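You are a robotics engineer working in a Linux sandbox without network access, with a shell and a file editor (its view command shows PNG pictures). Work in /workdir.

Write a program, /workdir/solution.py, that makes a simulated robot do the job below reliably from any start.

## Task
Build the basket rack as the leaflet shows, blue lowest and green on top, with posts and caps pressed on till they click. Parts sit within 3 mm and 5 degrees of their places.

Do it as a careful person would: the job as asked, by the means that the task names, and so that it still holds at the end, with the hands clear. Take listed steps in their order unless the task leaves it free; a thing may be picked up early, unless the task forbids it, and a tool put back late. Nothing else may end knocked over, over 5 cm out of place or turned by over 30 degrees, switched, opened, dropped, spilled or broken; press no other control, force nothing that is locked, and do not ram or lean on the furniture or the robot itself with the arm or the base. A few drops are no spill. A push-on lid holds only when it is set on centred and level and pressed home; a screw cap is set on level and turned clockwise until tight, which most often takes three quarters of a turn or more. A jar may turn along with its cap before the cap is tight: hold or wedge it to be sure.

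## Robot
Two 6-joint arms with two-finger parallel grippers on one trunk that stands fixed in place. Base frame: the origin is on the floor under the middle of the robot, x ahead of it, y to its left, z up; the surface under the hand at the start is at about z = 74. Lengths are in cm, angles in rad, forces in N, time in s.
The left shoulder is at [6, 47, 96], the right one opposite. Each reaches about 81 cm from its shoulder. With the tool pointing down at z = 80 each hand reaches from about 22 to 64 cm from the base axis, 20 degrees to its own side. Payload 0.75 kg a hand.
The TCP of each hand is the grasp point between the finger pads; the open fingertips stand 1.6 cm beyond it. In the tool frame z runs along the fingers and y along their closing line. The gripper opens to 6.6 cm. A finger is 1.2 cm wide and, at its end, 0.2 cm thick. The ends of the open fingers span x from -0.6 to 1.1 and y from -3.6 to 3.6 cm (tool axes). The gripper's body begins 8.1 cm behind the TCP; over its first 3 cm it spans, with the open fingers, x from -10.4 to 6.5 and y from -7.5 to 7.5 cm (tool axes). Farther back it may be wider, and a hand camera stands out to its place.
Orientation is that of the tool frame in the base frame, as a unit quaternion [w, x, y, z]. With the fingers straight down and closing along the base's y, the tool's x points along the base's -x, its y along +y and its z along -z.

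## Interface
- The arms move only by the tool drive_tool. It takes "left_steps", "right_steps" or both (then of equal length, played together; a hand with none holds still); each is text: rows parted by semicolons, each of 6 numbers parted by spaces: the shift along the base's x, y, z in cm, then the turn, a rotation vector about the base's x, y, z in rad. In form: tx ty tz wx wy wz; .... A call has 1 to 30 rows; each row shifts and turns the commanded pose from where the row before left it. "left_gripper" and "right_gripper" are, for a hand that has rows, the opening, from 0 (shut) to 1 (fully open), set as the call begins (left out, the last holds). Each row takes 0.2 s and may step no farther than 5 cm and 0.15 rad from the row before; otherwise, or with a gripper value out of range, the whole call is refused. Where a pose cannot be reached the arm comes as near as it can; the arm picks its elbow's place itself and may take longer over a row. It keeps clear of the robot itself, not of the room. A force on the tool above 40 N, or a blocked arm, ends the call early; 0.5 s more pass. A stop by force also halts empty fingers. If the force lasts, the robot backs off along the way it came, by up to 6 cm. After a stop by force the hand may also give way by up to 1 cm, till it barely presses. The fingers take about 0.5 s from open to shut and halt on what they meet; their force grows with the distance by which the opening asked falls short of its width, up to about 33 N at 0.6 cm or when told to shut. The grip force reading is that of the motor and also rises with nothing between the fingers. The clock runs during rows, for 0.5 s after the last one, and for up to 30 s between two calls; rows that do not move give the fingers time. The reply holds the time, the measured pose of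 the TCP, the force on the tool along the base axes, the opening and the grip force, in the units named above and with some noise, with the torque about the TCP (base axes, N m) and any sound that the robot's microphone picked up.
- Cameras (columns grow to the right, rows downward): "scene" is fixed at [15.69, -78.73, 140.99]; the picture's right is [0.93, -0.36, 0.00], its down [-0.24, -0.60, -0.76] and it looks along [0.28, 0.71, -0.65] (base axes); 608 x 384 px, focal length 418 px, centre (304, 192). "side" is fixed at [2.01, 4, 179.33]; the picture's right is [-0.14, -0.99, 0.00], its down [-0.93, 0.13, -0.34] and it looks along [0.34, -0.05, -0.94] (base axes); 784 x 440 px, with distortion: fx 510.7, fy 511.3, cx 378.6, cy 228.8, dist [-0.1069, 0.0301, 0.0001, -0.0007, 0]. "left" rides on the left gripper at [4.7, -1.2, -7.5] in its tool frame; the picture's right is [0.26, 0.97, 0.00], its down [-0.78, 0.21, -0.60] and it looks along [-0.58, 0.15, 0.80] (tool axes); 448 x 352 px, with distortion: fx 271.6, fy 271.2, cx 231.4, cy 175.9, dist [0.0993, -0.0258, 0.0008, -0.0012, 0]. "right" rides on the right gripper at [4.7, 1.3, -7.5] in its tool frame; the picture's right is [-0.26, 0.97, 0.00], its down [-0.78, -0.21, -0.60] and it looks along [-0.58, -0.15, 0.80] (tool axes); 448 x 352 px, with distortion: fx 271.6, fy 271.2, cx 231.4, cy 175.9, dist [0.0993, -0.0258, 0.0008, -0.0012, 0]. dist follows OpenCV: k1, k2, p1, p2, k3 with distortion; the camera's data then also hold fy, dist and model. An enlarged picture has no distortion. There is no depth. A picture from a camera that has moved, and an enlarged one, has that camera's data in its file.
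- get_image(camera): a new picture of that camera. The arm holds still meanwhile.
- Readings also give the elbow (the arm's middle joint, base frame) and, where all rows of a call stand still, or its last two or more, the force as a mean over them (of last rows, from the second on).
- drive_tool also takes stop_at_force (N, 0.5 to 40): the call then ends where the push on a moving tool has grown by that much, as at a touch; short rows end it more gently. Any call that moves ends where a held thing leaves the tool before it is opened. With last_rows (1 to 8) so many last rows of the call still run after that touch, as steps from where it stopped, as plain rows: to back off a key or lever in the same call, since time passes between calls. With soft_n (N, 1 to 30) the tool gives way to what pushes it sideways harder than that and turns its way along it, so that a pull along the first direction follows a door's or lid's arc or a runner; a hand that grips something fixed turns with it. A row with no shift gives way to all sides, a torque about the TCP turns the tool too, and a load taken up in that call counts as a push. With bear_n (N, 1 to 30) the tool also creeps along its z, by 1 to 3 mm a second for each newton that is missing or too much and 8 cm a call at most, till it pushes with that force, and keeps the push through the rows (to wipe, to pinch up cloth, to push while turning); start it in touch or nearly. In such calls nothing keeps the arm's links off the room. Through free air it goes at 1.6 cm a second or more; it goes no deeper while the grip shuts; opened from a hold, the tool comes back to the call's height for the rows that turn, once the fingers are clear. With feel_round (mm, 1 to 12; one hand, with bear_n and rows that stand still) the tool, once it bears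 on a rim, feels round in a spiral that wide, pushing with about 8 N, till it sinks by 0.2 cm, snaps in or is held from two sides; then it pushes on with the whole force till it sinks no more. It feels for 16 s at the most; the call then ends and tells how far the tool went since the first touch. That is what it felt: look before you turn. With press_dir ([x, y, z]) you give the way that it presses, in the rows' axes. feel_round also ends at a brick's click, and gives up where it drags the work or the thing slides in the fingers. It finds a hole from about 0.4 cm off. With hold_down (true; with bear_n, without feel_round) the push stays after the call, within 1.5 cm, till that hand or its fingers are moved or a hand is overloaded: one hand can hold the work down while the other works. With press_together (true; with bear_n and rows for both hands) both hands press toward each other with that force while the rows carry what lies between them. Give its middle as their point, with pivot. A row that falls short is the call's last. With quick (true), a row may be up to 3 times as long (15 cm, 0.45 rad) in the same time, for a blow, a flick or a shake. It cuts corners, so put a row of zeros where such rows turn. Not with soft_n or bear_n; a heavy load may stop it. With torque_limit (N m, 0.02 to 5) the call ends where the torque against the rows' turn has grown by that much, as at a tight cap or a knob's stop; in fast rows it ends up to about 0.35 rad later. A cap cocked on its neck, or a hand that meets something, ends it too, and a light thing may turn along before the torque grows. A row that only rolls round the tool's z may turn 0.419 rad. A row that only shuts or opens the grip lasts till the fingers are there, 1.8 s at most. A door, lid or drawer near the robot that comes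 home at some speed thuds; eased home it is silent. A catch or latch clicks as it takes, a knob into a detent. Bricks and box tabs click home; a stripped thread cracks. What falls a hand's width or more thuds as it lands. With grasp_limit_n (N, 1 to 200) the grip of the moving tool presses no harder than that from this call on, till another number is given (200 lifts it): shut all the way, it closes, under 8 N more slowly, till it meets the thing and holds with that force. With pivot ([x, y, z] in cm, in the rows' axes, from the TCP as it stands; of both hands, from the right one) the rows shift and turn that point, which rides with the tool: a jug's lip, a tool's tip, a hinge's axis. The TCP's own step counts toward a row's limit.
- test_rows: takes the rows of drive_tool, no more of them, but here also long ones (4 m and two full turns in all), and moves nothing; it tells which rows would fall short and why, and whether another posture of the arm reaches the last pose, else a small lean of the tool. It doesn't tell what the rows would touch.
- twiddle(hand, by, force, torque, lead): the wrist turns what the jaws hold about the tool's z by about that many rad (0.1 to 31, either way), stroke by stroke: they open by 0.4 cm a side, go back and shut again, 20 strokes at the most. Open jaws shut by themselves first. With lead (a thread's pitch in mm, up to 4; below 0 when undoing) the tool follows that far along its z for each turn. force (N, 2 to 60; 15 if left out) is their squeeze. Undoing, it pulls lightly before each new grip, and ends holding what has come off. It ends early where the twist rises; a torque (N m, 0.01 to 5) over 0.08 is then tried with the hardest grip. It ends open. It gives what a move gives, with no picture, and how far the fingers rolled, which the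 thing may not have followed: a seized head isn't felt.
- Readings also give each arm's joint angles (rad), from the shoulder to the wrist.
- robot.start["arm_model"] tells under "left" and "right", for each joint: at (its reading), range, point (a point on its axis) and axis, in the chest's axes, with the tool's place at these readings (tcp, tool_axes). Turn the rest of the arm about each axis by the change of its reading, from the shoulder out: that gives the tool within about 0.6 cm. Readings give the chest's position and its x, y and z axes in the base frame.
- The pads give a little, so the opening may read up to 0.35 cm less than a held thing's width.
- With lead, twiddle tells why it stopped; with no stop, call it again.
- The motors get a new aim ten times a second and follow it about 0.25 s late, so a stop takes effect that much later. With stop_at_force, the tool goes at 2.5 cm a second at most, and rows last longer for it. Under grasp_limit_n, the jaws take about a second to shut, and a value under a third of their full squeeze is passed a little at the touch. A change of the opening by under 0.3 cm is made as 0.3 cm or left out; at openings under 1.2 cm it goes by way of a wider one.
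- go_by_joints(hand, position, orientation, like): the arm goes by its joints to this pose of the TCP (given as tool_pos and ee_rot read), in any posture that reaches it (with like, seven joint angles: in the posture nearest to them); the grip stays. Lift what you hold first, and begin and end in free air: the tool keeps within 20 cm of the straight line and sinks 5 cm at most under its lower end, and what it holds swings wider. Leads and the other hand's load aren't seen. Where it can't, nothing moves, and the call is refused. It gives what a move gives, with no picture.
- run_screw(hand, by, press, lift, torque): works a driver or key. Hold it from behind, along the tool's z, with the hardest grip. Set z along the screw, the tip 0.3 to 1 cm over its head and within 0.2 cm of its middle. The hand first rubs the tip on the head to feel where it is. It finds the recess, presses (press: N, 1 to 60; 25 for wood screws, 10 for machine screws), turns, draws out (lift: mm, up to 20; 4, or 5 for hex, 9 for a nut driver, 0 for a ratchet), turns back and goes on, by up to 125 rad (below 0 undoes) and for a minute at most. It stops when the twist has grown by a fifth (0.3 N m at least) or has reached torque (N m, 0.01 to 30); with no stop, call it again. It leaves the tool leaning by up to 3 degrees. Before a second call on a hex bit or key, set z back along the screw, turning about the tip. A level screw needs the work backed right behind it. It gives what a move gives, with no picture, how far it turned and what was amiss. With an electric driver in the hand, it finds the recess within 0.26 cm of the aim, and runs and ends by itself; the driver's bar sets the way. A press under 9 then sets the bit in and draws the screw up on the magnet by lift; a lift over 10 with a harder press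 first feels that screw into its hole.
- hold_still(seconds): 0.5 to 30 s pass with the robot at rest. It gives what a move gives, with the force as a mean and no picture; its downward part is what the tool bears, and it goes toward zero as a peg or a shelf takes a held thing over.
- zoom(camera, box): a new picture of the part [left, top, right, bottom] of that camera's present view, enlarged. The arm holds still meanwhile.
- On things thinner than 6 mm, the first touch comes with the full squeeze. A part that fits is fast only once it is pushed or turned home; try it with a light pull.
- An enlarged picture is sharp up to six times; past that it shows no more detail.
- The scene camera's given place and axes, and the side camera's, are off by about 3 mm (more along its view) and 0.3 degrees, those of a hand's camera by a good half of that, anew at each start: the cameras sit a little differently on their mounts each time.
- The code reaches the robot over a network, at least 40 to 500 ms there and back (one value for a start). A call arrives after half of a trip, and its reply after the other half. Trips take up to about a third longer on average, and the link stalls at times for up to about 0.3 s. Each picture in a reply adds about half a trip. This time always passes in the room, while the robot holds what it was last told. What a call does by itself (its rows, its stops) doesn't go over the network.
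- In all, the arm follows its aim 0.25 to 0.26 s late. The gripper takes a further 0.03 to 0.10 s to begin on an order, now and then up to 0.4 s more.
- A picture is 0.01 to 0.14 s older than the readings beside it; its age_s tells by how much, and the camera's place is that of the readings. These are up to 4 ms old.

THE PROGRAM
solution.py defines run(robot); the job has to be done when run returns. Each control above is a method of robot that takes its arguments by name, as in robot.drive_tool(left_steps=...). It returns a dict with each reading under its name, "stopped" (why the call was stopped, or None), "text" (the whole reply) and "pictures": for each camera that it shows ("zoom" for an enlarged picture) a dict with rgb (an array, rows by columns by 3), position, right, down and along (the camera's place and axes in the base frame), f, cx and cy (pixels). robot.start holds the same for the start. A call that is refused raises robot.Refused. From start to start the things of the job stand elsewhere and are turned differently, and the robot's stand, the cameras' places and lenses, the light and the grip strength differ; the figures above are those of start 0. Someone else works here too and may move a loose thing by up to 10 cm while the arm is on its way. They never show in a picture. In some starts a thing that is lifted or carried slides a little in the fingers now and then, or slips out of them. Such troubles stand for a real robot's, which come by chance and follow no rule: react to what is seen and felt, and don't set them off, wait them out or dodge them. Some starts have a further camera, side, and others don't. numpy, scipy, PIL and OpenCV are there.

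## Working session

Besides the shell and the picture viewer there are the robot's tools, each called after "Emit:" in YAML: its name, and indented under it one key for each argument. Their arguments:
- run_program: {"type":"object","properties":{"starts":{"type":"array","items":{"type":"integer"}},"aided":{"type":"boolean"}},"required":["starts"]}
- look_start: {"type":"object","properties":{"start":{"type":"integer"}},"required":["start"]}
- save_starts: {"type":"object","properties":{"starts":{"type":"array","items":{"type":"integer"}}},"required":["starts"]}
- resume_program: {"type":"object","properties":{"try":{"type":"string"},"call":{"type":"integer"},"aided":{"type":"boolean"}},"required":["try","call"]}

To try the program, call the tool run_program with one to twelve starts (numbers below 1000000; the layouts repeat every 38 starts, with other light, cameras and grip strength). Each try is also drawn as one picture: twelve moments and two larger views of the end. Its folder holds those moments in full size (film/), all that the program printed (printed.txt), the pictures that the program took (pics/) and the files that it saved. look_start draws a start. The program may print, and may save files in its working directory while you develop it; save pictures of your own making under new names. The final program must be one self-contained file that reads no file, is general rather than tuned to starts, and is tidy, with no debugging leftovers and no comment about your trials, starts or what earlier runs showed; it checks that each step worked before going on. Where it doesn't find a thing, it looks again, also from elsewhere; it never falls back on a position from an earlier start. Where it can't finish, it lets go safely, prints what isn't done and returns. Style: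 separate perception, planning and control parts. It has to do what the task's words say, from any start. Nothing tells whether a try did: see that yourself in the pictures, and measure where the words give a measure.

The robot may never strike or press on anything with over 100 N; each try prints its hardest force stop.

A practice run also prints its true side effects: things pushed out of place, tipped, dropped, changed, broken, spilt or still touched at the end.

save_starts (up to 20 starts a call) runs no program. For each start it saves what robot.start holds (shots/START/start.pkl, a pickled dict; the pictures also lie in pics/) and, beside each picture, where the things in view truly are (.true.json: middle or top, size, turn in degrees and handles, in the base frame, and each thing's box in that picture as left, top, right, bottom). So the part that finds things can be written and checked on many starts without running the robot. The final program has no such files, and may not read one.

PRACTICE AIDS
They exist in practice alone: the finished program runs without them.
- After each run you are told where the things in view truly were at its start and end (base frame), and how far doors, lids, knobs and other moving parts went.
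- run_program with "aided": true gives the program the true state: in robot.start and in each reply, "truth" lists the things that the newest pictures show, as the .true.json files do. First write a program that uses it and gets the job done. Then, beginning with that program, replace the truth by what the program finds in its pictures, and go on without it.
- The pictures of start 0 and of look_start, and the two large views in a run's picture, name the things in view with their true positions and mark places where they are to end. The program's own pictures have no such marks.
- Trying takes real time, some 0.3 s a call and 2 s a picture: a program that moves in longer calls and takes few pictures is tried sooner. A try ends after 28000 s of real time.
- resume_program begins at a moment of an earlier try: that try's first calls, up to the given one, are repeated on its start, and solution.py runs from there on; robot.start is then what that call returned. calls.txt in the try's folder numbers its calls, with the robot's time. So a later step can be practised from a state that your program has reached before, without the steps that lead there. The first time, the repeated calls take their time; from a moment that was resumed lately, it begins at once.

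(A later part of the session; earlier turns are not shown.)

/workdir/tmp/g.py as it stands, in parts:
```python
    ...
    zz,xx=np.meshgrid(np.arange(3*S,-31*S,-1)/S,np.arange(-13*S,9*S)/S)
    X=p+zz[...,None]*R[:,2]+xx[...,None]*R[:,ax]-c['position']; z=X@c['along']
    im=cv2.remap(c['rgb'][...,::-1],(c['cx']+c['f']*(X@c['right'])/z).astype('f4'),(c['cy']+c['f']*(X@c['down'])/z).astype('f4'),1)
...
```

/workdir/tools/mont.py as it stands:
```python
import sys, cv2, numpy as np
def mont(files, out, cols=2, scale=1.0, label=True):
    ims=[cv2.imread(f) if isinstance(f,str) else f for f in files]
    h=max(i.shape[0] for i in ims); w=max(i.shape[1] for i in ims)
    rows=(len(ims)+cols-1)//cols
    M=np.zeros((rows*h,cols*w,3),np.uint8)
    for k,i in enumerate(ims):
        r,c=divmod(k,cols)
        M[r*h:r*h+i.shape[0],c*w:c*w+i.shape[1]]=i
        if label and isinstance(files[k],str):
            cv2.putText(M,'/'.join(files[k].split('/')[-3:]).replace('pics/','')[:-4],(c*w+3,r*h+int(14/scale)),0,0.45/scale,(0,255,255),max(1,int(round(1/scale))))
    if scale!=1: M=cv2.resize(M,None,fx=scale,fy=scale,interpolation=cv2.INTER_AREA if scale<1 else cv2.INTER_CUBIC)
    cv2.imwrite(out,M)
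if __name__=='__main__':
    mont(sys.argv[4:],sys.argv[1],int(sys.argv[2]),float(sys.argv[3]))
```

View /workdir/tmp/a.png

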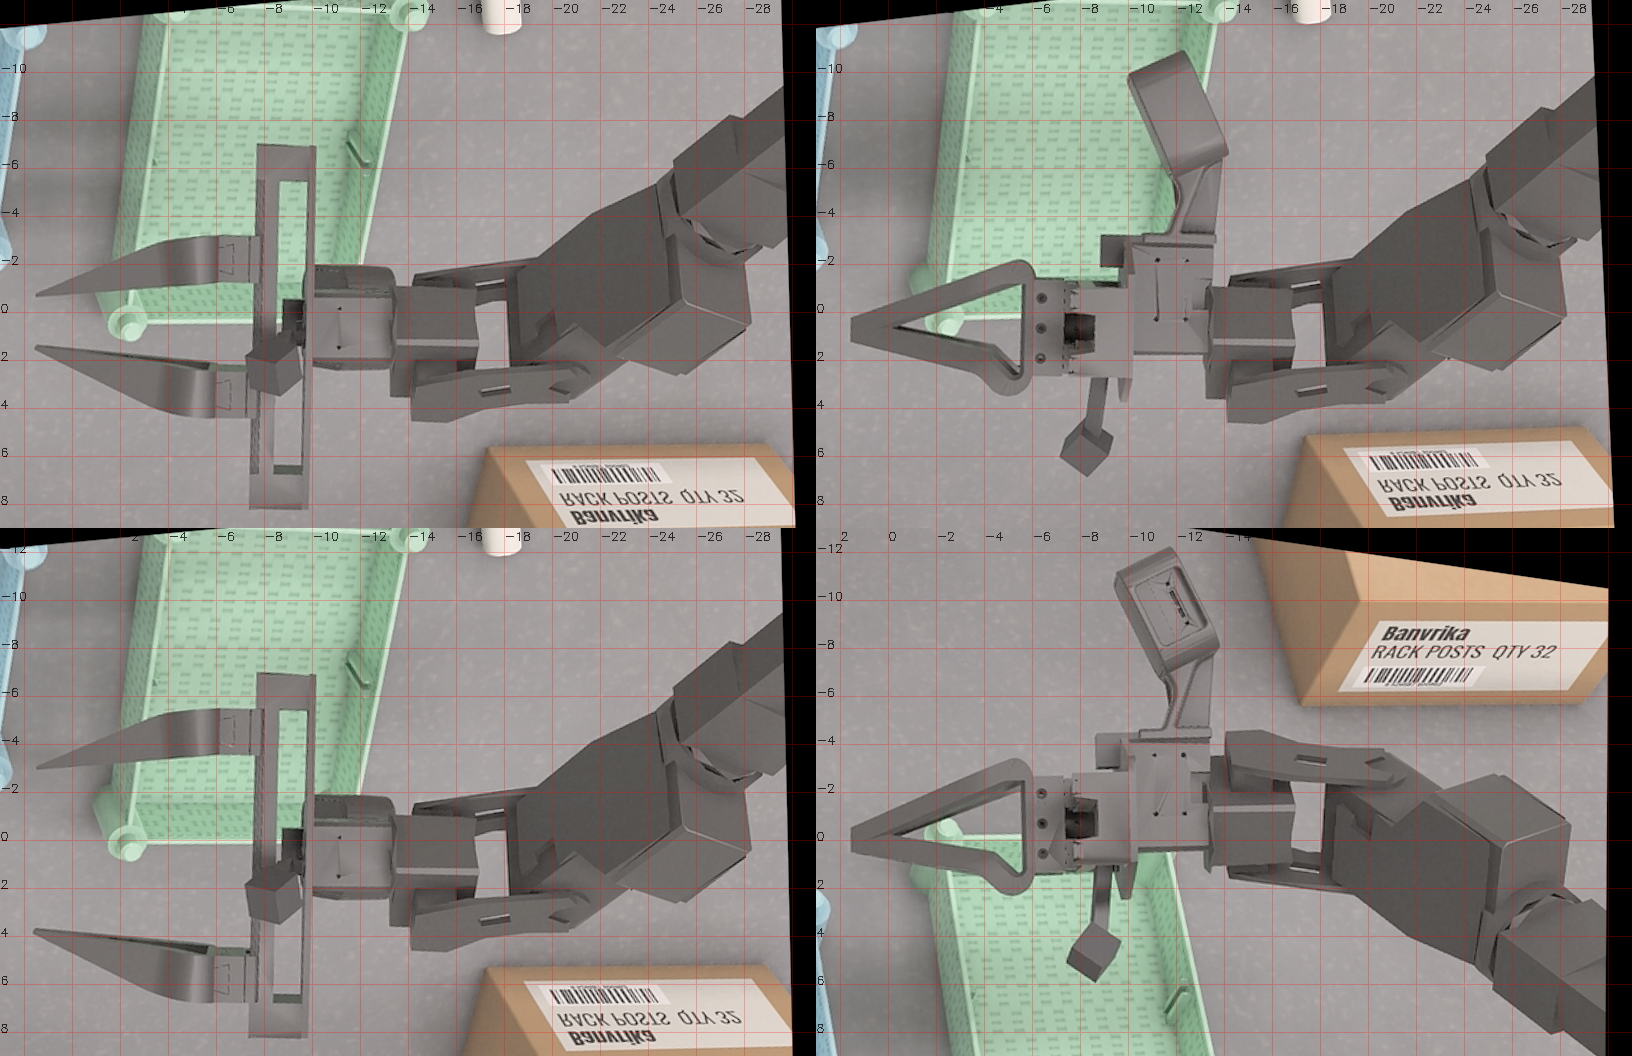

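View /workdir/tmp/b.png

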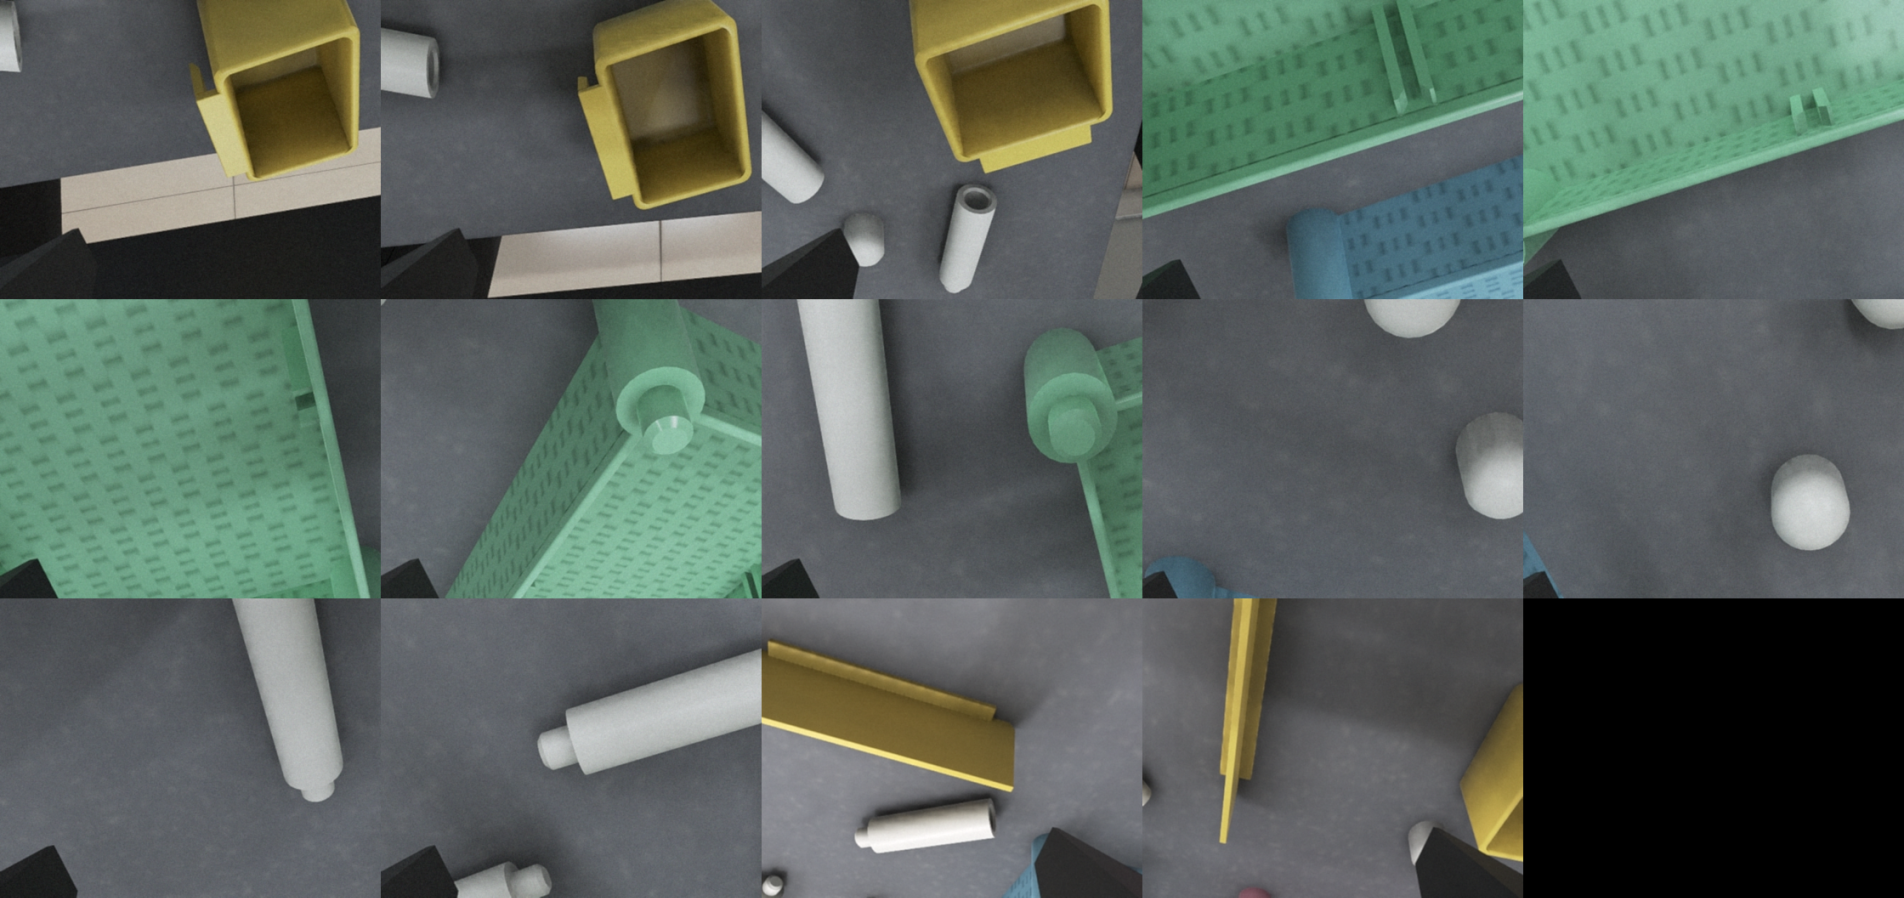

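```bash
cd /workdir && mkdir -p src && cat > src/a0_head.py <<'EOF'
"""Builds the three-tier basket rack of the leaflet with two soft arms.

Perception fits shape models of the parts to picture edges, planning searches
grasps and paths with a model of the arms, and control steers a held part on to
its seat by what the hand's camera sees. Lengths are in cm, angles in rad.
"""
import itertools
import math
import os

os.environ.setdefault("OPENBLAS_NUM_THREADS", "1")

import cv2
import numpy as np

cv2.setNumThreads(1)


# =============================================================================
# Geometry
# =============================================================================

X_AXIS, Y_AXIS, UP = np.eye(3)
norm = np.linalg.norm


def unit(v):
    return v / (norm(v, axis=-1, keepdims=True) + 1e-12)


def wrap(angle, period=2 * math.pi):
    return (angle + period / 2) % period - period / 2


def rotation(vector):
    """Rotation matrix of a rotation vector."""
    return cv2.Rodrigues(np.asarray(vector, float))[0]


def rotation_vector(matrix):
    half = 0.5 * np.array([matrix[2, 1] - matrix[1, 2], matrix[0, 2] - matrix[2, 0],
                           matrix[1, 0] - matrix[0, 1]])
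    if half @ half < 1e-7 and np.trace(matrix) > 0:
        return half
    return cv2.Rodrigues(np.ascontiguousarray(matrix))[0].ravel()


def frame(position=(0, 0, 0), axes=None):
    """Homogeneous 4 x 4 pose."""
    pose = np.eye(4)
    pose[:3, 3] = position
    if axes is not None:
        pose[:3, :3] = axes
    return pose


def turn_y(angle):
    c, s = math.cos(angle), math.sin(angle)
    return np.array([[c, 0, s, 0], [0, 1, 0, 0], [-s, 0, c, 0], [0, 0, 0, 1.0]])


def turn_z(angle):
    c, s = math.cos(angle), math.sin(angle)
    return np.array([[c, -s, 0, 0], [s, c, 0, 0], [0, 0, 1, 0], [0, 0, 0, 1.0]])


def inverse(pose):
    return frame(-pose[:3, :3].T @ pose[:3, 3], pose[:3, :3].T)


def apply(pose, points):
    return np.asarray(points, float) @ pose[:3, :3].T + pose[:3, 3]


def shifted(pose, offset):
    return frame(pose[:3, 3] + offset, pose[:3, :3])


def nudged(pose, step):
    """The pose shifted by step[:3] and turned about its own origin by step[3:]."""
    return frame(pose[:3, 3] + step[:3], rotation(step[3:]) @ pose[:3, :3])


def difference(pose, origin):
    """The step with which nudged() takes origin to pose."""
    return np.concatenate([pose[:3, 3] - origin[:3, 3],
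                           rotation_vector(pose[:3, :3] @ origin[:3, :3].T)])


def orthonormal(matrix):
    u, _, vt = np.linalg.svd(matrix)
    return u @ vt


def heading(vector):
    return math.atan2(vector[1], vector[0])


def swing(source, target):
    """The smallest rotation that takes one unit vector to another."""
    axis = np.cross(source, target)
    return rotation(unit(axis) * math.atan2(norm(axis), source @ target))
EOF
cat > src/b0_kin.py <<'EOF'


# =============================================================================
# Model of the arms
# =============================================================================

SIDES = ("left", "right")
UPPER_ARM = (5.955, 0.0, 30.0)
FOREARM = 30.0
HAND_LENGTH = 19.97
JOINT_LOW = np.array([-3.05, -1.81, 0.04, -3.05, -1.83, -3.05])
JOINT_HIGH = np.array([3.05, 1.22, 3.10, 3.05, 2.19, 3.05])
POINTING_DOWN = turn_y(math.pi)


class Chain:
    """Kinematics of an arm: waist, shoulder, elbow, forearm roll, wrist bend, wrist roll."""

    def __init__(self, shoulder):
        self.shoulder = np.asarray(shoulder, float)

    def links(self, q):
        """Frames after each of the six joints, then the tool's."""
        waist = frame(self.shoulder) @ turn_z(q[0])
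        upper = waist @ turn_y(q[1])
        fore = upper @ frame(UPPER_ARM) @ turn_y(q[2])
        rolled = fore @ frame((0, 0, FOREARM)) @ turn_z(q[3])
        wrist = rolled @ turn_y(q[4])
        hand = wrist @ turn_z(q[5])
        return waist, upper, fore, rolled, wrist, hand, hand @ frame((0, 0, HAND_LENGTH))

    def tool(self, q):
        return self.links(q)[-1]

    def axes(self, q):
        """A point on each joint's axis, the axes' directions, and the tool's pose."""
        links = self.links(q)
        points = np.array([link[:3, 3] for link in links[:6]])
        directions = np.array([link[:3, k] for link, k in zip(links, (2, 1, 1, 2, 1, 2))])
        return points, directions, links[-1]

    def jacobian(self, q):
        points, directions, tool = self.axes(q)
        return np.vstack([np.cross(directions, tool[:3, 3] - points).T, directions.T])

    def joints(self, pose, near=None):
        """Elbow-up joint angles for a tool pose, or None where it is out of reach."""
        wrist = pose[:3, 3] - HAND_LENGTH * pose[:3, 2] - self.shoulder
        upper, kink = math.hypot(*UPPER_ARM), math.atan2(UPPER_ARM[0], UPPER_ARM[2])
        cosine = (wrist @ wrist - upper ** 2 - FOREARM ** 2) / (2 * upper * FOREARM)
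        if abs(cosine) > 1:
            return None
        bend = math.acos(cosine)
        lean = (math.atan2(math.hypot(*wrist[:2]), wrist[2])
                - math.atan2(FOREARM * math.sin(bend), upper + FOREARM * cosine))
        m = (turn_z(heading(wrist)) @ turn_y(lean + bend)).T @ pose
        q = np.array([heading(wrist), lean - kink, bend + kink, math.atan2(m[1, 2], m[0, 2]),
                      math.atan2(math.hypot(m[0, 2], m[1, 2]), m[2, 2]),
                      math.atan2(m[2, 1], -m[2, 0])])
        if near is None:
            return q
        options = (near + wrap(q - near), near + wrap(flipped_wrist(q) - near))
        return min(options, key=lambda option: np.abs(option - near).sum())


def flipped_wrist(q):
    """The other set of wrist angles that gives the same tool pose."""
    return np.array([q[0], q[1], q[2], wrap(q[3] + math.pi), -q[4], wrap(q[5] + math.pi)])
EOF
cat > src/c0_shapes.py <<'EOF'


# =============================================================================
# Shapes
# =============================================================================

BLOCK_EDGES = np.array([(i, i | bit) for bit in (1, 2, 4) for i in range(8) if not i & bit])
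BLOCK_FACES = [[i for i in range(8) if bool(i & bit) == side]
               for bit in (1, 2, 4) for side in (False, True)]


def block(xs, ys, zs):
    """The eight corners of a box."""
    return np.array(list(itertools.product(xs, ys, zs)), float)


def taper(near, far):
    """The eight corners of a solid between two rectangles, each given as (xs, ys, z)."""
    return np.array([(end[0][i], end[1][j], end[2])
                     for i in (0, 1) for j in (0, 1) for end in (near, far)], float)


class Shape:
    """A union of convex solids.

    blocks: six-sided solids by their corners; cones: (x, y, z0, z1, r0, r1)
    about an upright axis; domes: (x, y, z0, z1, r), half an ellipsoid.
    """

    def __init__(self, blocks=(), cones=(), domes=()):
        self.blocks = np.array(blocks, float).reshape(-1, 8, 3)
        self.cones = np.array(cones, float).reshape(-1, 6)
        self.domes = np.array(domes, float).reshape(-1, 5)
        faces = self.blocks[:, BLOCK_FACES]
        normals = unit(np.cross(faces[:, :, 3] - faces[:, :, 0], faces[:, :, 2] - faces[:, :, 1]))
        outward = faces.mean(2) - self.blocks.mean(1)[:, None]
        self.normals = normals * np.sign((normals * outward).sum(-1, keepdims=True))
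        self.offsets = (self.normals * faces.mean(2)).sum(-1)
        # Round solids as (x, y, z0, z1, a, b, c) with radius^2 = a z^2 + 2 b z + c.
        rounds, boxes = [], list(self.blocks)
        for x, y, z0, z1, r0, r1 in self.cones:
            slope, r = (r1 - r0) / (z1 - z0), max(r0, r1)
            base = r0 - slope * z0
            rounds.append((x, y, z0, z1, slope ** 2, slope * base, base ** 2))
            boxes.append(block((x - r, x + r), (y - r, y + r), (z0, z1)))
        for x, y, z0, z1, r in self.domes:
            k = (r / (z1 - z0)) ** 2
            rounds.append((x, y, z0, z1, -k, k * z0, r * r - k * z0 * z0))
            boxes.append(block((x - r, x + r), (y - r, y + r), (z0, z1)))
        self.rounds = np.array(rounds, float).reshape(-1, 7)
        self.lows, self.highs = np.min(boxes, axis=1), np.max(boxes, axis=1)
        self.corners = block(*zip(self.lows.min(0), self.highs.max(0)))
        self.middle = self.corners.mean(0)
        self.radius = norm(self.corners[0] - self.middle)
        self._creases = {}

    def creases(self, spacing):
        """Points along the sharp edges, and the edges' directions there."""
        level = round(2 * math.log2(spacing))
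        if level not in self._creases:
            spacing = 2 ** (level / 2)
            points, tangents = [], []
            for start, end in self.blocks[:, BLOCK_EDGES].reshape(-1, 2, 3):
                count = max(1, round(norm(end - start) / spacing))
                points.append(start + np.outer((np.arange(count) + 0.5) / count, end - start))
                tangents.append(np.tile(unit(end - start), (count, 1)))
            rings = {(x, y, z, r) for x, y, z0, z1, r0, r1 in self.cones
                     for z, r in ((z0, r0), (z1, r1))}
            for x, y, z, r in sorted(rings):
                angles = np.linspace(0, 2 * math.pi, max(10, round(6.3 * r / spacing)), False)
                radial = np.stack([np.cos(angles), np.sin(angles), 0 * angles], 1)
                points.append((x, y, z) + r * radial)
                tangents.append(np.cross(UP, radial))
            self._creases[level] = np.vstack(points), np.vstack(tangents)
        return self._creases[level]

    def contour(self, eye, spacing):
        """Points and directions of every line that may show as an edge from the eye."""
        points, tangents = ([item] for item in self.creases(spacing))
        for x, y, z0, z1, r0, r1 in self.cones:
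            span = math.hypot(eye[0] - x, eye[1] - y)
            at_eye = r0 + (r1 - r0) * (eye[2] - z0) / (z1 - z0)
            if abs(at_eye) >= span:
                continue
            count = max(1, round((z1 - z0) / spacing))
            for sign in (-1, 1):
                angle = math.atan2(eye[1] - y, eye[0] - x) + sign * math.acos(at_eye / span)
                c, s = math.cos(angle), math.sin(angle)
                run = np.array([(r1 - r0) * c, (r1 - r0) * s, z1 - z0])
                points.append((x + r0 * c, y + r0 * s, z0)
                              + ((np.arange(count) + 0.5) / count)[:, None] * run)
                tangents.append(np.broadcast_to(run / math.hypot(*run), (count, 3)))
        for x, y, z0, z1, r in self.domes:
            scale = np.array([r, r, z1 - z0])
            toward = (eye - (x, y, z0)) / scale
            first = unit(np.cross(toward, (0.01, 0.02, 1.0)))
            second = unit(np.cross(toward, first))
            angles = np.linspace(0, 2 * math.pi, max(14, round(6.3 * r / spacing)), False)[:, None]
            rim = (toward / (toward @ toward) + math.sqrt(max(0, 1 - 1 / (toward @ toward)))
                   * (np.cos(angles) * first + np.sin(angles) * second))
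            upper = rim[:, 2] > 0
            points.append((x, y, z0) + rim[upper] * scale)
            tangents.append(unit((np.cos(angles) * second - np.sin(angles) * first)[upper] * scale))
        return np.vstack(points), np.vstack(tangents)

    def cast(self, eye, rays):
        """For each ray, the multiple of it at which it meets the shape, and the normal there."""
        depth, normal = np.full(len(rays), np.inf), np.zeros((len(rays), 3))
        index = np.arange(len(rays))
        with np.errstate(divide="ignore", invalid="ignore"):
            if len(self.blocks):
                slope = self.normals @ rays.T
                crossing = (self.offsets - self.normals @ eye)[..., None] / slope
                entries = np.where(slope < 0, crossing, -np.inf)
                enter, leave = entries.max(1), np.where(slope > 0, crossing, np.inf).min(1)
                enter[(enter > leave) | (enter < 0)] = np.inf
                first = enter.argmin(0)
                depth = enter[first, index]
                normal = self.normals[first, entries[first, :, index].argmax(1)]
            if len(self.rounds):
                x, y, z0, z1, a, b, c = self.rounds.T[..., None]
                ex, ey, ez = eye[0] - x, eye[1] - y, eye[2]
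                dx, dy, dz = rays.T
                qa = dx * dx + dy * dy - a * dz * dz
                qb = ex * dx + ey * dy - (a * ez + b) * dz
                qc = ex * ex + ey * ey - (a * ez + 2 * b) * ez - c
                low, high = (z0 - ez) / dz, (z1 - ez) / dz
                near, far = np.minimum(low, high), np.maximum(low, high)
                on_end = (qa * near + 2 * qb) * near + qc <= 0
                enter = np.where(on_end, near, (-qb - np.sqrt(qb * qb - qa * qc)) / qa)
                enter[~((enter >= near) & (enter <= far) & (enter > 0))] = np.inf
                first = enter.argmin(0)
                won = np.flatnonzero(enter[first, index] < depth)
                first = first[won]
                depth[won] = enter[first, won]
                hit, solid = eye + depth[won, None] * rays[won], self.rounds[first]
                side = np.column_stack([hit[:, :2] - solid[:, :2],
                                        -solid[:, 4] * hit[:, 2] - solid[:, 5]])
                normal[won] = np.where(on_end[first, won, None],
                                       -np.sign(rays[won, 2:]) * UP, unit(side))
        return depth, normal

    def distance(self, points):
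        """Distance of points from the shape, taking each solid as a box or a cylinder."""
        middle, half = (self.lows + self.highs) / 2, (self.highs - self.lows) / 2
        dx, dy, dz = (np.abs(points[:, k] - middle[:, k, None]) for k in range(3))
        count = len(self.blocks)
        dx[count:], dy[count:] = np.hypot(dx[count:], dy[count:]), 0
        dx, dy, dz = dx - half[:, :1], dy - half[:, 1:2], dz - half[:, 2:]
        outside = np.sqrt(np.maximum(dx, 0) ** 2 + np.maximum(dy, 0) ** 2 + np.maximum(dz, 0) ** 2)
        return (outside + np.minimum(np.maximum(np.maximum(dx, dy), dz), 0)).min(0)
EOF
cat > src/c1_parts.py <<'EOF'


DIM = dict(cx=9.3, cy=6.3, cr=1.2, ch=4.5, pr=0.6, ph=1.2, pc=0.25, pt=0.45, wxo=9.5, wxi=9.25, wyo=6.5, wyi=6.25, wh=4.5, wl=0.0, fl=0.25,
           sg=0.22, so=0.42, sd=5.7, sh=3.8,
           qr=1.05, ql=7.0, qpr=0.6, qph=1.2, qpc=0.25, qpt=0.45, kr=1.05, kh=1.5, kt=2.4,
           dl=6.15, dt=0.13, dh=4.0, dfl=4.5, dfw=0.8, dfh=0.2,
           ux=2.8, uy0=-2.55, uy1=1.75, uh=5.0, ut=0.22, ur=0.4, hx=2.0, hy=2.55, hi=2.3, hz=3.3, ht=4.75, hh=5.0)
def make_shapes(d):
    class D: pass
    D = type('D', (), d)
    cones, blocks = [], [block((-D.wxo+.05, D.wxo-.05), (-D.wyo+.05, D.wyo-.05), (D.wl+0.02, D.fl))]
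    for sx in (-1, 1):
        blocks.append(block((sx*D.wxi, sx*D.wxo), (-D.cy, D.cy), (D.wl, D.wh)))
        blocks.append(block((-D.cx, D.cx), (sx*D.wyi, sx*D.wyo), (D.wl, D.wh)))
        for sy in (-1, 1):
            x, y = sx*D.cx, sy*D.cy
            blocks.append(block((sx*D.sg, sx*D.so), (sy*D.sd, sy*(D.wyi+0.1)), (0.1, D.sh)))
            cones += [(x, y, 0, D.ch, D.cr, D.cr), (x, y, D.ch, D.ch+D.ph-D.pc, D.pr, D.pr), (x, y, D.ch+D.ph-D.pc, D.ch+D.ph, D.pr, D.pt)]
    S = {'basket': Shape(blocks, cones)}
    S['post'] = Shape(cones=[(0,0,0,D.ql,D.qr,D.qr),(0,0,D.ql,D.ql+D.qph-D.qpc,D.qpr,D.qpr),(0,0,D.ql+D.qph-D.qpc,D.ql+D.qph,D.qpr,D.qpt)])
    S['cap'] = Shape(cones=[(0,0,0,D.kh,D.kr,D.kr)], domes=[(0,0,D.kh,D.kt,D.kr)])
    S['divider'] = Shape([block((-D.dl,D.dl),(-D.dt,D.dt),(0,D.dh)), block((-D.dfl,D.dfl),(-D.dfw,D.dfw),(0,D.dfh))])
    r = D.ur
    b = [block((-D.ux+r,D.ux-r),(D.uy0,D.uy0+D.ut),(0,D.uh)), block((-D.ux+r,D.ux-r),(D.uy1-D.ut,D.uy1),(0,D.uh)),
         block((-D.ux+.15,D.ux-.15),(D.uy0+.15,D.uy1-.15),(0.02,0.2)),
         block((-D.hx,D.hx),(D.uy1-0.1,D.hy),(D.ht,D.hh)), block((-D.hx,D.hx),(D.hi,D.hy),(D.hz,D.ht))]
    b += [block((s*(D.ux-D.ut),s*D.ux),(D.uy0+r,D.uy1-r),(0,D.uh)) for s in (-1,1)]
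    S['cup'] = Shape(b, [(s*(D.ux-r),y,0,D.uh,r,r) for s in (-1,1) for y in (D.uy0+r,D.uy1-r)])
    return S
SHAPES = make_shapes(DIM)


def finger_shape(opening, margin=0.0):
    """Both fingers in the tool frame, grown by a margin."""
    gap, m = opening / 2, margin
    return Shape([taper(((-0.25 - m, 0.75 + m), (s * (gap - m), s * (gap + 0.2 + m)), 1.6 + m),
                        ((-2.8 - m, 2.5 + m), (s * (gap + 0.7 - m), s * (gap + 3.3 + m)), -5.2))
                  for s in (-1, 1)])
EOF
cat > src/d0_vision.py <<'EOF'


# =============================================================================
# Perception: pictures, edges and pose fitting
# =============================================================================

# Hue of each colour as an angle in the plane of log colour ratios, and its least saturation.
HUES = {"pink": (-0.35, 0.14), "yellow": (0.87, 0.42), "green": (2.45, 0.13), "blue": (-2.85, 0.17)}
EDGE_SPACING = 5.0      # px between the points at which an edge is measured


class Unknown:
    """Numbers to be fitted, with a Gaussian belief about them."""

    def __init__(self, spread):
        self.value = np.zeros(len(spread))
        self.expected = self.value.copy()
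        self.information = np.diag(1 / np.square(np.asarray(spread, float)))
        self.covariance = np.diag(np.square(spread))


class Placement:
    """A pose that is a function of unknowns."""

    def __init__(self, function, *unknowns):
        self.function, self.unknowns = function, unknowns

    @classmethod
    def fixed(cls, pose):
        return cls(lambda: pose)

    @classmethod
    def near(cls, pose, spread, pivot=None):
        """Free to shift along and turn about the axes of a pivot frame, by so much each."""
        pivot = frame(pose[:3, 3]) if pivot is None else pivot
        rest, free = inverse(pivot) @ pose, np.flatnonzero(spread)

        def function(values):
            step = np.zeros(6)
            step[free] = values
            return pivot @ frame(step[:3], rotation(step[3:])) @ rest
        return cls(function, Unknown(np.asarray(spread, float)[free]))

    def then(self, other):
        """The placement of something that is placed in this one's frame."""
        count = len(self.unknowns)
        return Placement(lambda *v: self.function(*v[:count]) @ other.function(*v[count:]),
                         *self.unknowns, *other.unknowns)

    def pose(self):
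        return self.function(*(unknown.value for unknown in self.unknowns))

    def motions(self):
        """For each unknown, the twists about the base's origin that its numbers cause."""
        values = [unknown.value for unknown in self.unknowns]
        back, result = inverse(self.function(*values)), []
        for k, value in enumerate(values):
            change = np.array([self.function(*values[:k], value + step, *values[k + 1:]) @ back
                               for step in 1e-6 * np.eye(len(value))]) * 1e6
            result.append((self.unknowns[k], change[:, (0, 1, 2, 2, 0, 1), (3, 3, 3, 1, 2, 0)].T))
        return result


class Body:
    """A thing with a shape, a colour and a pose in the base frame."""

    def __init__(self, kind, colour, pose):
        self.kind, self.colour, self.shape = kind, colour, SHAPES[kind]
        self.set_pose(pose)

    def set_pose(self, pose):
        self.pose, self.placement = pose, Placement.fixed(pose)

    @property
    def middle(self):
        return apply(self.pose, self.shape.middle)


def chroma(rgb, cast=(0.0, 0.0)):
    """Two log colour ratios that don't change with brightness."""
    log = np.log(rgb + 6.0)
    red, green, blue = log[..., 0], log[..., 1], log[..., 2]
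    return red - 0.5 * (green + blue) - cast[0], 0.866 * (green - blue) - cast[1]


def has_colour(rgb, colour, cast):
    """Which pixels have that colour; white stands for any light enough grey."""
    a, b = chroma(rgb, cast)
    if colour == "white":
        return (a * a + b * b < 0.17 ** 2) & (rgb[..., 1] > 60)
    hue, saturation = HUES[colour]
    along, across = a * math.cos(hue) + b * math.sin(hue), b * math.cos(hue) - a * math.sin(hue)
    width = 0.2 if colour == "yellow" else 0.48
    return (along > saturation) & (np.abs(across) < width * along) & (rgb.sum(-1) > 100)


def camera_pose(picture):
    axes = np.column_stack([picture["right"], picture["down"], picture["along"]])
    return frame(picture["position"], orthonormal(axes))


class View:
    """An undistorted picture with its camera's placement and what blocks its sight."""

    def __init__(self, picture, placement=None, cast=(0.0, 0.0)):
        self.rgb = np.asarray(picture["rgb"], np.uint8)
        self.focal, self.centre = float(picture["f"]), np.array([picture["cx"], picture["cy"]]) - 0.5
        self.size = np.array(self.rgb.shape[1::-1])
        self.placement = placement or Placement.fixed(camera_pose(picture))
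        self.pose = self.placement.pose()
        self.cast = cast
        self.screens = []       # (shape, pose in the camera's frame)

    def project(self, points):
        """Pixels and depths of points in the base frame."""
        local = (np.asarray(points) - self.pose[:3, 3]) @ self.pose[:3, :3]
        depth = np.maximum(local[..., 2], 1e-3)
        return self.centre + self.focal * local[..., :2] / depth[..., None], depth

    def rays(self, pixels):
        """Directions in the base frame, of unit depth, through pixels."""
        flat = (np.asarray(pixels) - self.centre) / self.focal
        return flat @ self.pose[:3, :2].T + self.pose[:3, 2]

    def on_level(self, pixels, height):
        rays = self.rays(pixels)
        return self.pose[:3, 3] + rays * ((height - self.pose[2, 3]) / np.minimum(rays[..., 2:], -1e-3))

    def contains(self, pixels, margin=0):
        return np.all((pixels >= margin) & (pixels <= self.size - 1 - margin), axis=-1)

    def may_show(self, body):
        local = apply(inverse(self.pose), body.middle)
        low, high = -self.centre / self.focal, (self.size - self.centre) / self.focal
        outside = np.r_[(low * local[2] - local[:2]) / np.hypot(low, 1),
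                        (local[:2] - high * local[2]) / np.hypot(high, 1)]
        return outside.max() < body.shape.radius

    def sample(self, pixels):
        pixels = np.asarray(pixels, np.float32)
        grid = pixels.reshape(len(pixels), -1, 2)
        colours = cv2.remap(self.rgb, grid, None, cv2.INTER_LINEAR, borderMode=cv2.BORDER_REPLICATE)
        return colours.reshape(pixels.shape[:-1] + (3,)).astype(np.float32)

    def trace(self, pixels, bodies):
        """What the model shows at pixels: index of the body (-1 none, -2 screen), depth, normal."""
        rays, eye = self.rays(pixels), self.pose[:3, 3]
        directions = unit(rays)
        owner, depth = np.full(len(rays), -1), np.full(len(rays), 1e4)
        normal = np.zeros((len(rays), 3))
        solids = [(k, body.shape, body.pose) for k, body in enumerate(bodies)]
        solids += [(-2, shape, self.pose @ pose) for shape, pose in self.screens]
        for k, shape, pose in solids:
            toward, axes = apply(pose, shape.middle) - eye, pose[:3, :3]
            close = np.flatnonzero(toward @ toward - (directions @ toward) ** 2 < shape.radius ** 2)
            if len(close):
                reach, facing = shape.cast((eye - pose[:3, 3]) @ axes, rays[close] @ axes)
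                won = reach < depth[close]
                close = close[won]
                owner[close], depth[close], normal[close] = k, reach[won], facing[won] @ axes.T
        return owner, depth, normal


class Sighting:
    """The edges of one body that should show in one view, and where they were found."""

    def __init__(self, view, body, points, tangents, outline):
        self.view, self.body = view, body
        self.points, self.tangents, self.outline = points, tangents, outline
        self.across = self.targets = self.found = None

    def search(self, reach):
        """Looks for each edge up to so many pixels to either side of where it is expected."""
        view, colour = self.view, self.body.colour
        pixels, along, self.across, _ = edge_pixels(view, self.body.pose, self.points, self.tangents)
        steps = np.arange(-reach - 3, reach + 4)
        line = pixels[:, None] + steps[:, None] * self.across[:, None]
        profile = view.sample(line[:, None] + np.array([-1.3, 0, 1.3])[:, None, None]
                              * along[:, None, None]).mean(1)
        contrast = norm(profile[:, 2:] - profile[:, :-2], axis=-1)
        before, strength, after = contrast[:, 1:-3], contrast[:, 2:-2], contrast[:, 3:-1]
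        own = has_colour(profile, colour, view.cast)
        inside, outside = own[:, :-6], own[:, 6:]
        if colour == "white":
            level = profile.sum(-1)
            border = inside & (~outside | (level[:, :-6] > 1.2 * level[:, 6:]))
        else:
            border = (inside | own[:, 1:-5]) & ~outside
        valid = np.where(self.outline[:, None], border, inside & outside & (reach <= 3))
        valid &= (strength >= before) & (strength > after) & (strength > 9)
        valid &= view.contains(line[:, 3:-3], 3)
        score = valid * np.sqrt(strength) * np.exp(-0.5 * (steps[3:-3] / reach) ** 2)
        pick = np.arange(len(pixels)), score.argmax(1)
        curve = np.maximum(2 * strength[pick] - before[pick] - after[pick], 1e-3)
        offset = pick[1] - reach + 0.5 * (after[pick] - before[pick]) / curve
        self.found = valid[pick]
        self.targets = pixels + np.where(self.found, offset, 0)[:, None] * self.across

    def errors(self):
        pixels, _ = self.view.project(apply(self.body.pose, self.points))
        return ((self.targets - pixels) * self.across).sum(1)

    def equations(self, tolerance):
        """Robust normal equations for a twist of the body against the camera."""
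        view = self.view
        points = apply(self.body.pose, self.points)
        pixels, depth = view.project(points)
        errors = ((self.targets - pixels) * self.across).sum(1)
        local = np.column_stack([self.across * view.focal,
                                 -(self.across * (pixels - view.centre)).sum(1)]) / depth[:, None]
        slope = local @ view.pose[:3, :3].T
        rows = np.hstack([slope, np.cross(points, slope)])
        noise = 0.8 ** 2 + (0.025 * view.focal / depth) ** 2
        weight = self.found * np.where(self.outline, 1.0, 0.4) / noise
        weight = weight / (1 + (errors / tolerance) ** 2) ** 2
        return rows.T @ (rows * weight[:, None]), rows.T @ (weight * errors)

    def matched(self, tolerance=1.5):
        """For each point of the outline, whether the picture has its edge there."""
        return (self.found & (np.abs(self.errors()) < tolerance))[self.outline]


def edge_pixels(view, pose, points, tangents):
    """Pixels of a body's edge points, the directions along and across the edge, and depths."""
    pixels, depth = view.project(apply(pose, points))
    along = unit(view.project(apply(pose, points + 0.01 * tangents))[0] - pixels)
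    return pixels, along, along[:, ::-1] * (1, -1), depth


def expected_edges(view, subjects, scene):
    """Sightings of the subjects' edges that nothing in the scene hides from the view."""
    scene = [body for body in dict.fromkeys([*subjects, *scene]) if view.may_show(body)]
    candidates, probes = [], []
    for k, body in enumerate(scene):
        if body not in subjects:
            continue
        eye = apply(inverse(body.pose), view.pose[:3, 3])
        spacing = EDGE_SPACING * max(norm(eye - body.shape.middle), 6.0) / view.focal
        points, tangents = body.shape.contour(eye, max(spacing, 0.012 * body.shape.radius))
        pixels, _, across, depth = edge_pixels(view, body.pose, points, tangents)
        keep = view.contains(pixels, 4) & (depth > 1.5)
        if keep.any():
            candidates.append((k, body, points[keep], tangents[keep], depth[keep]))
            probes += [pixels[keep] + side * across[keep] for side in (-0.3, 0.3, -3.0, 3.0)]
    if not candidates:
        return []
    traced, start, sightings = view.trace(np.vstack(probes), scene), 0, []
    for k, body, points, tangents, depth in candidates:
        owner, reach, normal = (item[start:start + 4 * len(points)].reshape(4, len(points), *item.shape[1:])
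                                for item in traced)
        start += 4 * len(points)
        slack = 0.05 + 1.5 * np.sqrt(0.6 * depth / view.focal)
        visible = (((owner[:2] == k) & (np.abs(reach[:2] - depth) < slack)).any(0)
                   & (reach[:2] > depth - slack).all(0)
                   & ~((owner != k) & (reach < depth - slack)).any(0))
        alike = np.array([other.colour == body.colour for other in scene] + [False, False])[owner]
        outline = (alike[0] & ~alike[1] & ~alike[3]) | (alike[1] & ~alike[0] & ~alike[2])
        crease = alike.all(0) & ((normal[0] * normal[1]).sum(1) < 0.6)
        keep = visible & (outline | crease)
        if keep.sum() >= 4:
            tangents = np.where(alike[0, :, None], tangents, -tangents)
            sightings.append(Sighting(view, body, points[keep], tangents[keep], outline[keep]))
    return sightings


def adjust(views, subjects, scene=(), reaches=(10, 5, 3, 2)):
    """Fits all unknowns in the placements of views and subjects to the pictures' edges."""
    items = [*views, *subjects]
    unknowns = list(dict.fromkeys(u for item in items for u in item.placement.unknowns))
    ends = np.cumsum([0] + [len(unknown.value) for unknown in unknowns])
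    slots = {u: np.arange(start, end) for u, start, end in zip(unknowns, ends, ends[1:])}
    for item in items:
        item.pose = item.placement.pose()
    sightings, matrix = [], None
    for reach in reaches:
        sightings = [s for view in views for s in expected_edges(view, subjects, scene)]
        for sighting in sightings:
            sighting.search(reach)
        if not unknowns:
            continue
        motions = {item: np.zeros((6, ends[-1])) for item in items}
        for item in items:
            for unknown, twists in item.placement.motions():
                motions[item][:, slots[unknown]] += twists
        for tolerance in (1.2 * reach, 0.7 * reach, 0.5 * reach):
            matrix, vector = np.zeros((ends[-1], ends[-1])), np.zeros(ends[-1])
            for unknown, slot in slots.items():
                matrix[np.ix_(slot, slot)] = unknown.information
                vector[slot] = unknown.information @ (unknown.expected - unknown.value)
            for sighting in sightings:
                motion = motions[sighting.body] - motions[sighting.view]
                used = np.flatnonzero(motion.any(0))
                square, pull = sighting.equations(tolerance)
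                matrix[np.ix_(used, used)] += motion[:, used].T @ square @ motion[:, used]
                vector[used] += motion[:, used].T @ pull
            step = np.linalg.solve(matrix, vector)
            for unknown, slot in slots.items():
                unknown.value = unknown.value + step[slot]
            for item in items:
                item.pose = item.placement.pose()
    if matrix is not None:
        covariance = np.linalg.inv(matrix)
        for unknown, slot in slots.items():
            unknown.covariance = covariance[np.ix_(slot, slot)]
    return sightings


def support(sightings, body):
    """The share of a body's expected outline that the pictures bear out, and its point count."""
    matches = [s.matched() for s in sightings if s.body is body]
    count = sum(len(match) for match in matches)
    return sum(match.sum() for match in matches) / max(count, 1), count
EOF
cat > tools/lib.py <<'EOF'
import sys, glob, pickle, time
sys.path[:0]=['/workdir/tools']
for _f in sorted(glob.glob('/workdir/src/*.py')): exec(compile(open(_f).read(),_f,'exec'))
from mont import mont
np.set_printoptions(precision=3, suppress=True, linewidth=170)
def true_bodies(T):
    B=[]; cols=['blue','pink','green']
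    for t in T:
        kind=t['name'].split()[-1]
        col=cols.pop(0) if kind=='basket' else 'white' if kind in('post','cap') else 'yellow'
        P=turn_z(np.radians(t['yaw']))
        c=np.array(t['centre'],float)
        if kind=='post': c[2]=75.05; P=frame(c)@P@turn_y(np.pi/2)@frame((0,0,-4.1))
        else: c[2]=74; P=frame(c)@P
        B.append(Body(kind,col,P))
    return B
def draw(view,sightings,scale=2):
    im=cv2.resize(view.rgb[...,::-1],None,fx=scale,fy=scale,interpolation=cv2.INTER_CUBIC)
    for s in sightings:
        if s.view is not view: continue
        px,_=view.project(apply(s.body.pose,s.points)); ok=s.found&(np.abs(s.errors())<1.5)
        for p,o,l in zip((px+0.5)*scale-0.5,ok,s.outline):
            cv2.circle(im,tuple(int(v) for v in np.clip(p*16,-1e6,1e6)),14,((0,255,0) if l else (255,0,0)) if o else ((0,0,255) if l else (255,0,255)),-1,cv2.LINE_AA,4)
    return im
def undist(p):
    p=dict(p)
    if 'dist' in p:
        K=np.array([[p['f'],0,p['cx']-.5],[0,p['fy'],p['cy']-.5],[0,0,1]]); K2=K.copy(); K2[1,1]=K[0,0]
        p['rgb']=cv2.undistort(p['rgb'],K,np.array(p['dist'],float),None,K2)
    return p
EOF
cat > tmp/t1.py <<'EOF'
exec(open('tools/lib.py').read())
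L=[e for e in pickle.load(open('runs/004_start0/log.pkl','rb')) if e['kind']=='pic']
B=true_bodies(L[0]['r']['truth']); print(len(B))
for b in B: b.placement=Placement.near(b.pose,[.04,.04,0,0,0,0.006],frame(b.middle))
cams={}; V=[]
for e in L:
    if e['cam'] in('scene','side') and e['box'] is not None:
        pl=cams.setdefault(e['cam'],Placement.near(camera_pose(e['pic']),[.4]*3+[.006]*3))
        V.append(View(e['pic'],pl))
t=time.time(); S=adjust(V,B,reaches=(20,12,6,3,2)); print(time.time()-t)
for c in cams.values(): print(c.unknowns[0].value)
print([np.round(support(S,b)[0],2) for b in B])
mont([draw(V[i],S,1.5) for i in (2,5,8,13)],'tmp/a.png',2,0.8)
for v in (V[0],V[8]):
    yy,xx=np.mgrid[0:v.size[1]:3,0:v.size[0]:3]; px=np.c_[xx.ravel(),yy.ravel()]; o,_,_=v.trace(px,B); c=v.sample(px); a,b=chroma(c)
    for k in np.unique(o):
        m=o==k; print(B[k].colour if k>=0 else None, np.percentile(np.arctan2(b[m],a[m]),[5,50,95]),np.percentile(np.hypot(a,b)[m],[5,50,95]),np.median(c[m],0))
EOF
python3 tmp/t1.py
```

```text
16
1.4163258075714111
[ 0.215  0.38  -0.246 -0.002  0.002  0.006]
[ 0.399  0.373 -0.44  -0.001  0.007  0.001]
[np.float64(0.88), np.float64(0.7), np.float64(0.91), np.float64(0.91), np.float64(0.69), np.float64(0.66), np.float64(0.87), np.float64(0.63), np.float64(0.97), np.float64(0.69), np.float64(0.0), np.float64(0.97), np.float64(0.95), np.float64(1.0), np.float64(0.74), np.float64(0.74)]
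None [-2.813 -2.484  2.339] [0.028 0.054 0.265] [ 99. 103. 106.]
blue [-2.938 -2.897 -2.861] [0.341 0.426 0.566] [ 94. 145. 169.]
pink [-2.094 -0.277  3.142] [0.    0.21  0.359] [90.  65.  72.5]
green [2.495 2.539 2.609] [0.257 0.392 0.451] [ 90. 147. 111.]
yellow [0.882 0.904 0.936] [0.46  0.757 0.885] [146. 128.  61.]
white [1.047 2.094 3.053] [0.009 0.019 0.059] [203. 207. 203.]
white [1.379 1.85  2.43 ] [0.009 0.016 0.025] [213.5 216.  212. ]
white [0.    1.288 2.094] [0.01  0.02  0.033] [145. 146. 142.]
white [1.379 2.094 3.142] [0.008 0.02  0.04 ] [154. 156. 152.]Traceback (most recent call last):
  File "/workdir/tmp/t1.py", line 15, in <module>
    yy,xx=np.mgrid[0:v.size[1]:3,0:v.size[0]:3]; px=np.c_[xx.ravel(),yy.ravel()]; o,_,_=v.trace(px,B); c=v.sample(px); a,b=chroma(c)
                                                                                                         ~~~~~~~~^^^^
  File "/workdir/src/d0_vision.py", line 142, in sample
    colours = cv2.remap(self.rgb, grid, None, cv2.INTER_LINEAR, borderMode=cv2.BORDER_REPLICATE)
cv2.error: OpenCV(4.12.0) /io/opencv/modules/imgproc/src/imgwarp.cpp:1713: error: (-215:Assertion failed) dst.cols < SHRT_MAX && dst.rows < SHRT_MAX && src.cols < SHRT_MAX && src.rows < SHRT_MAX in function 'remap'
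```

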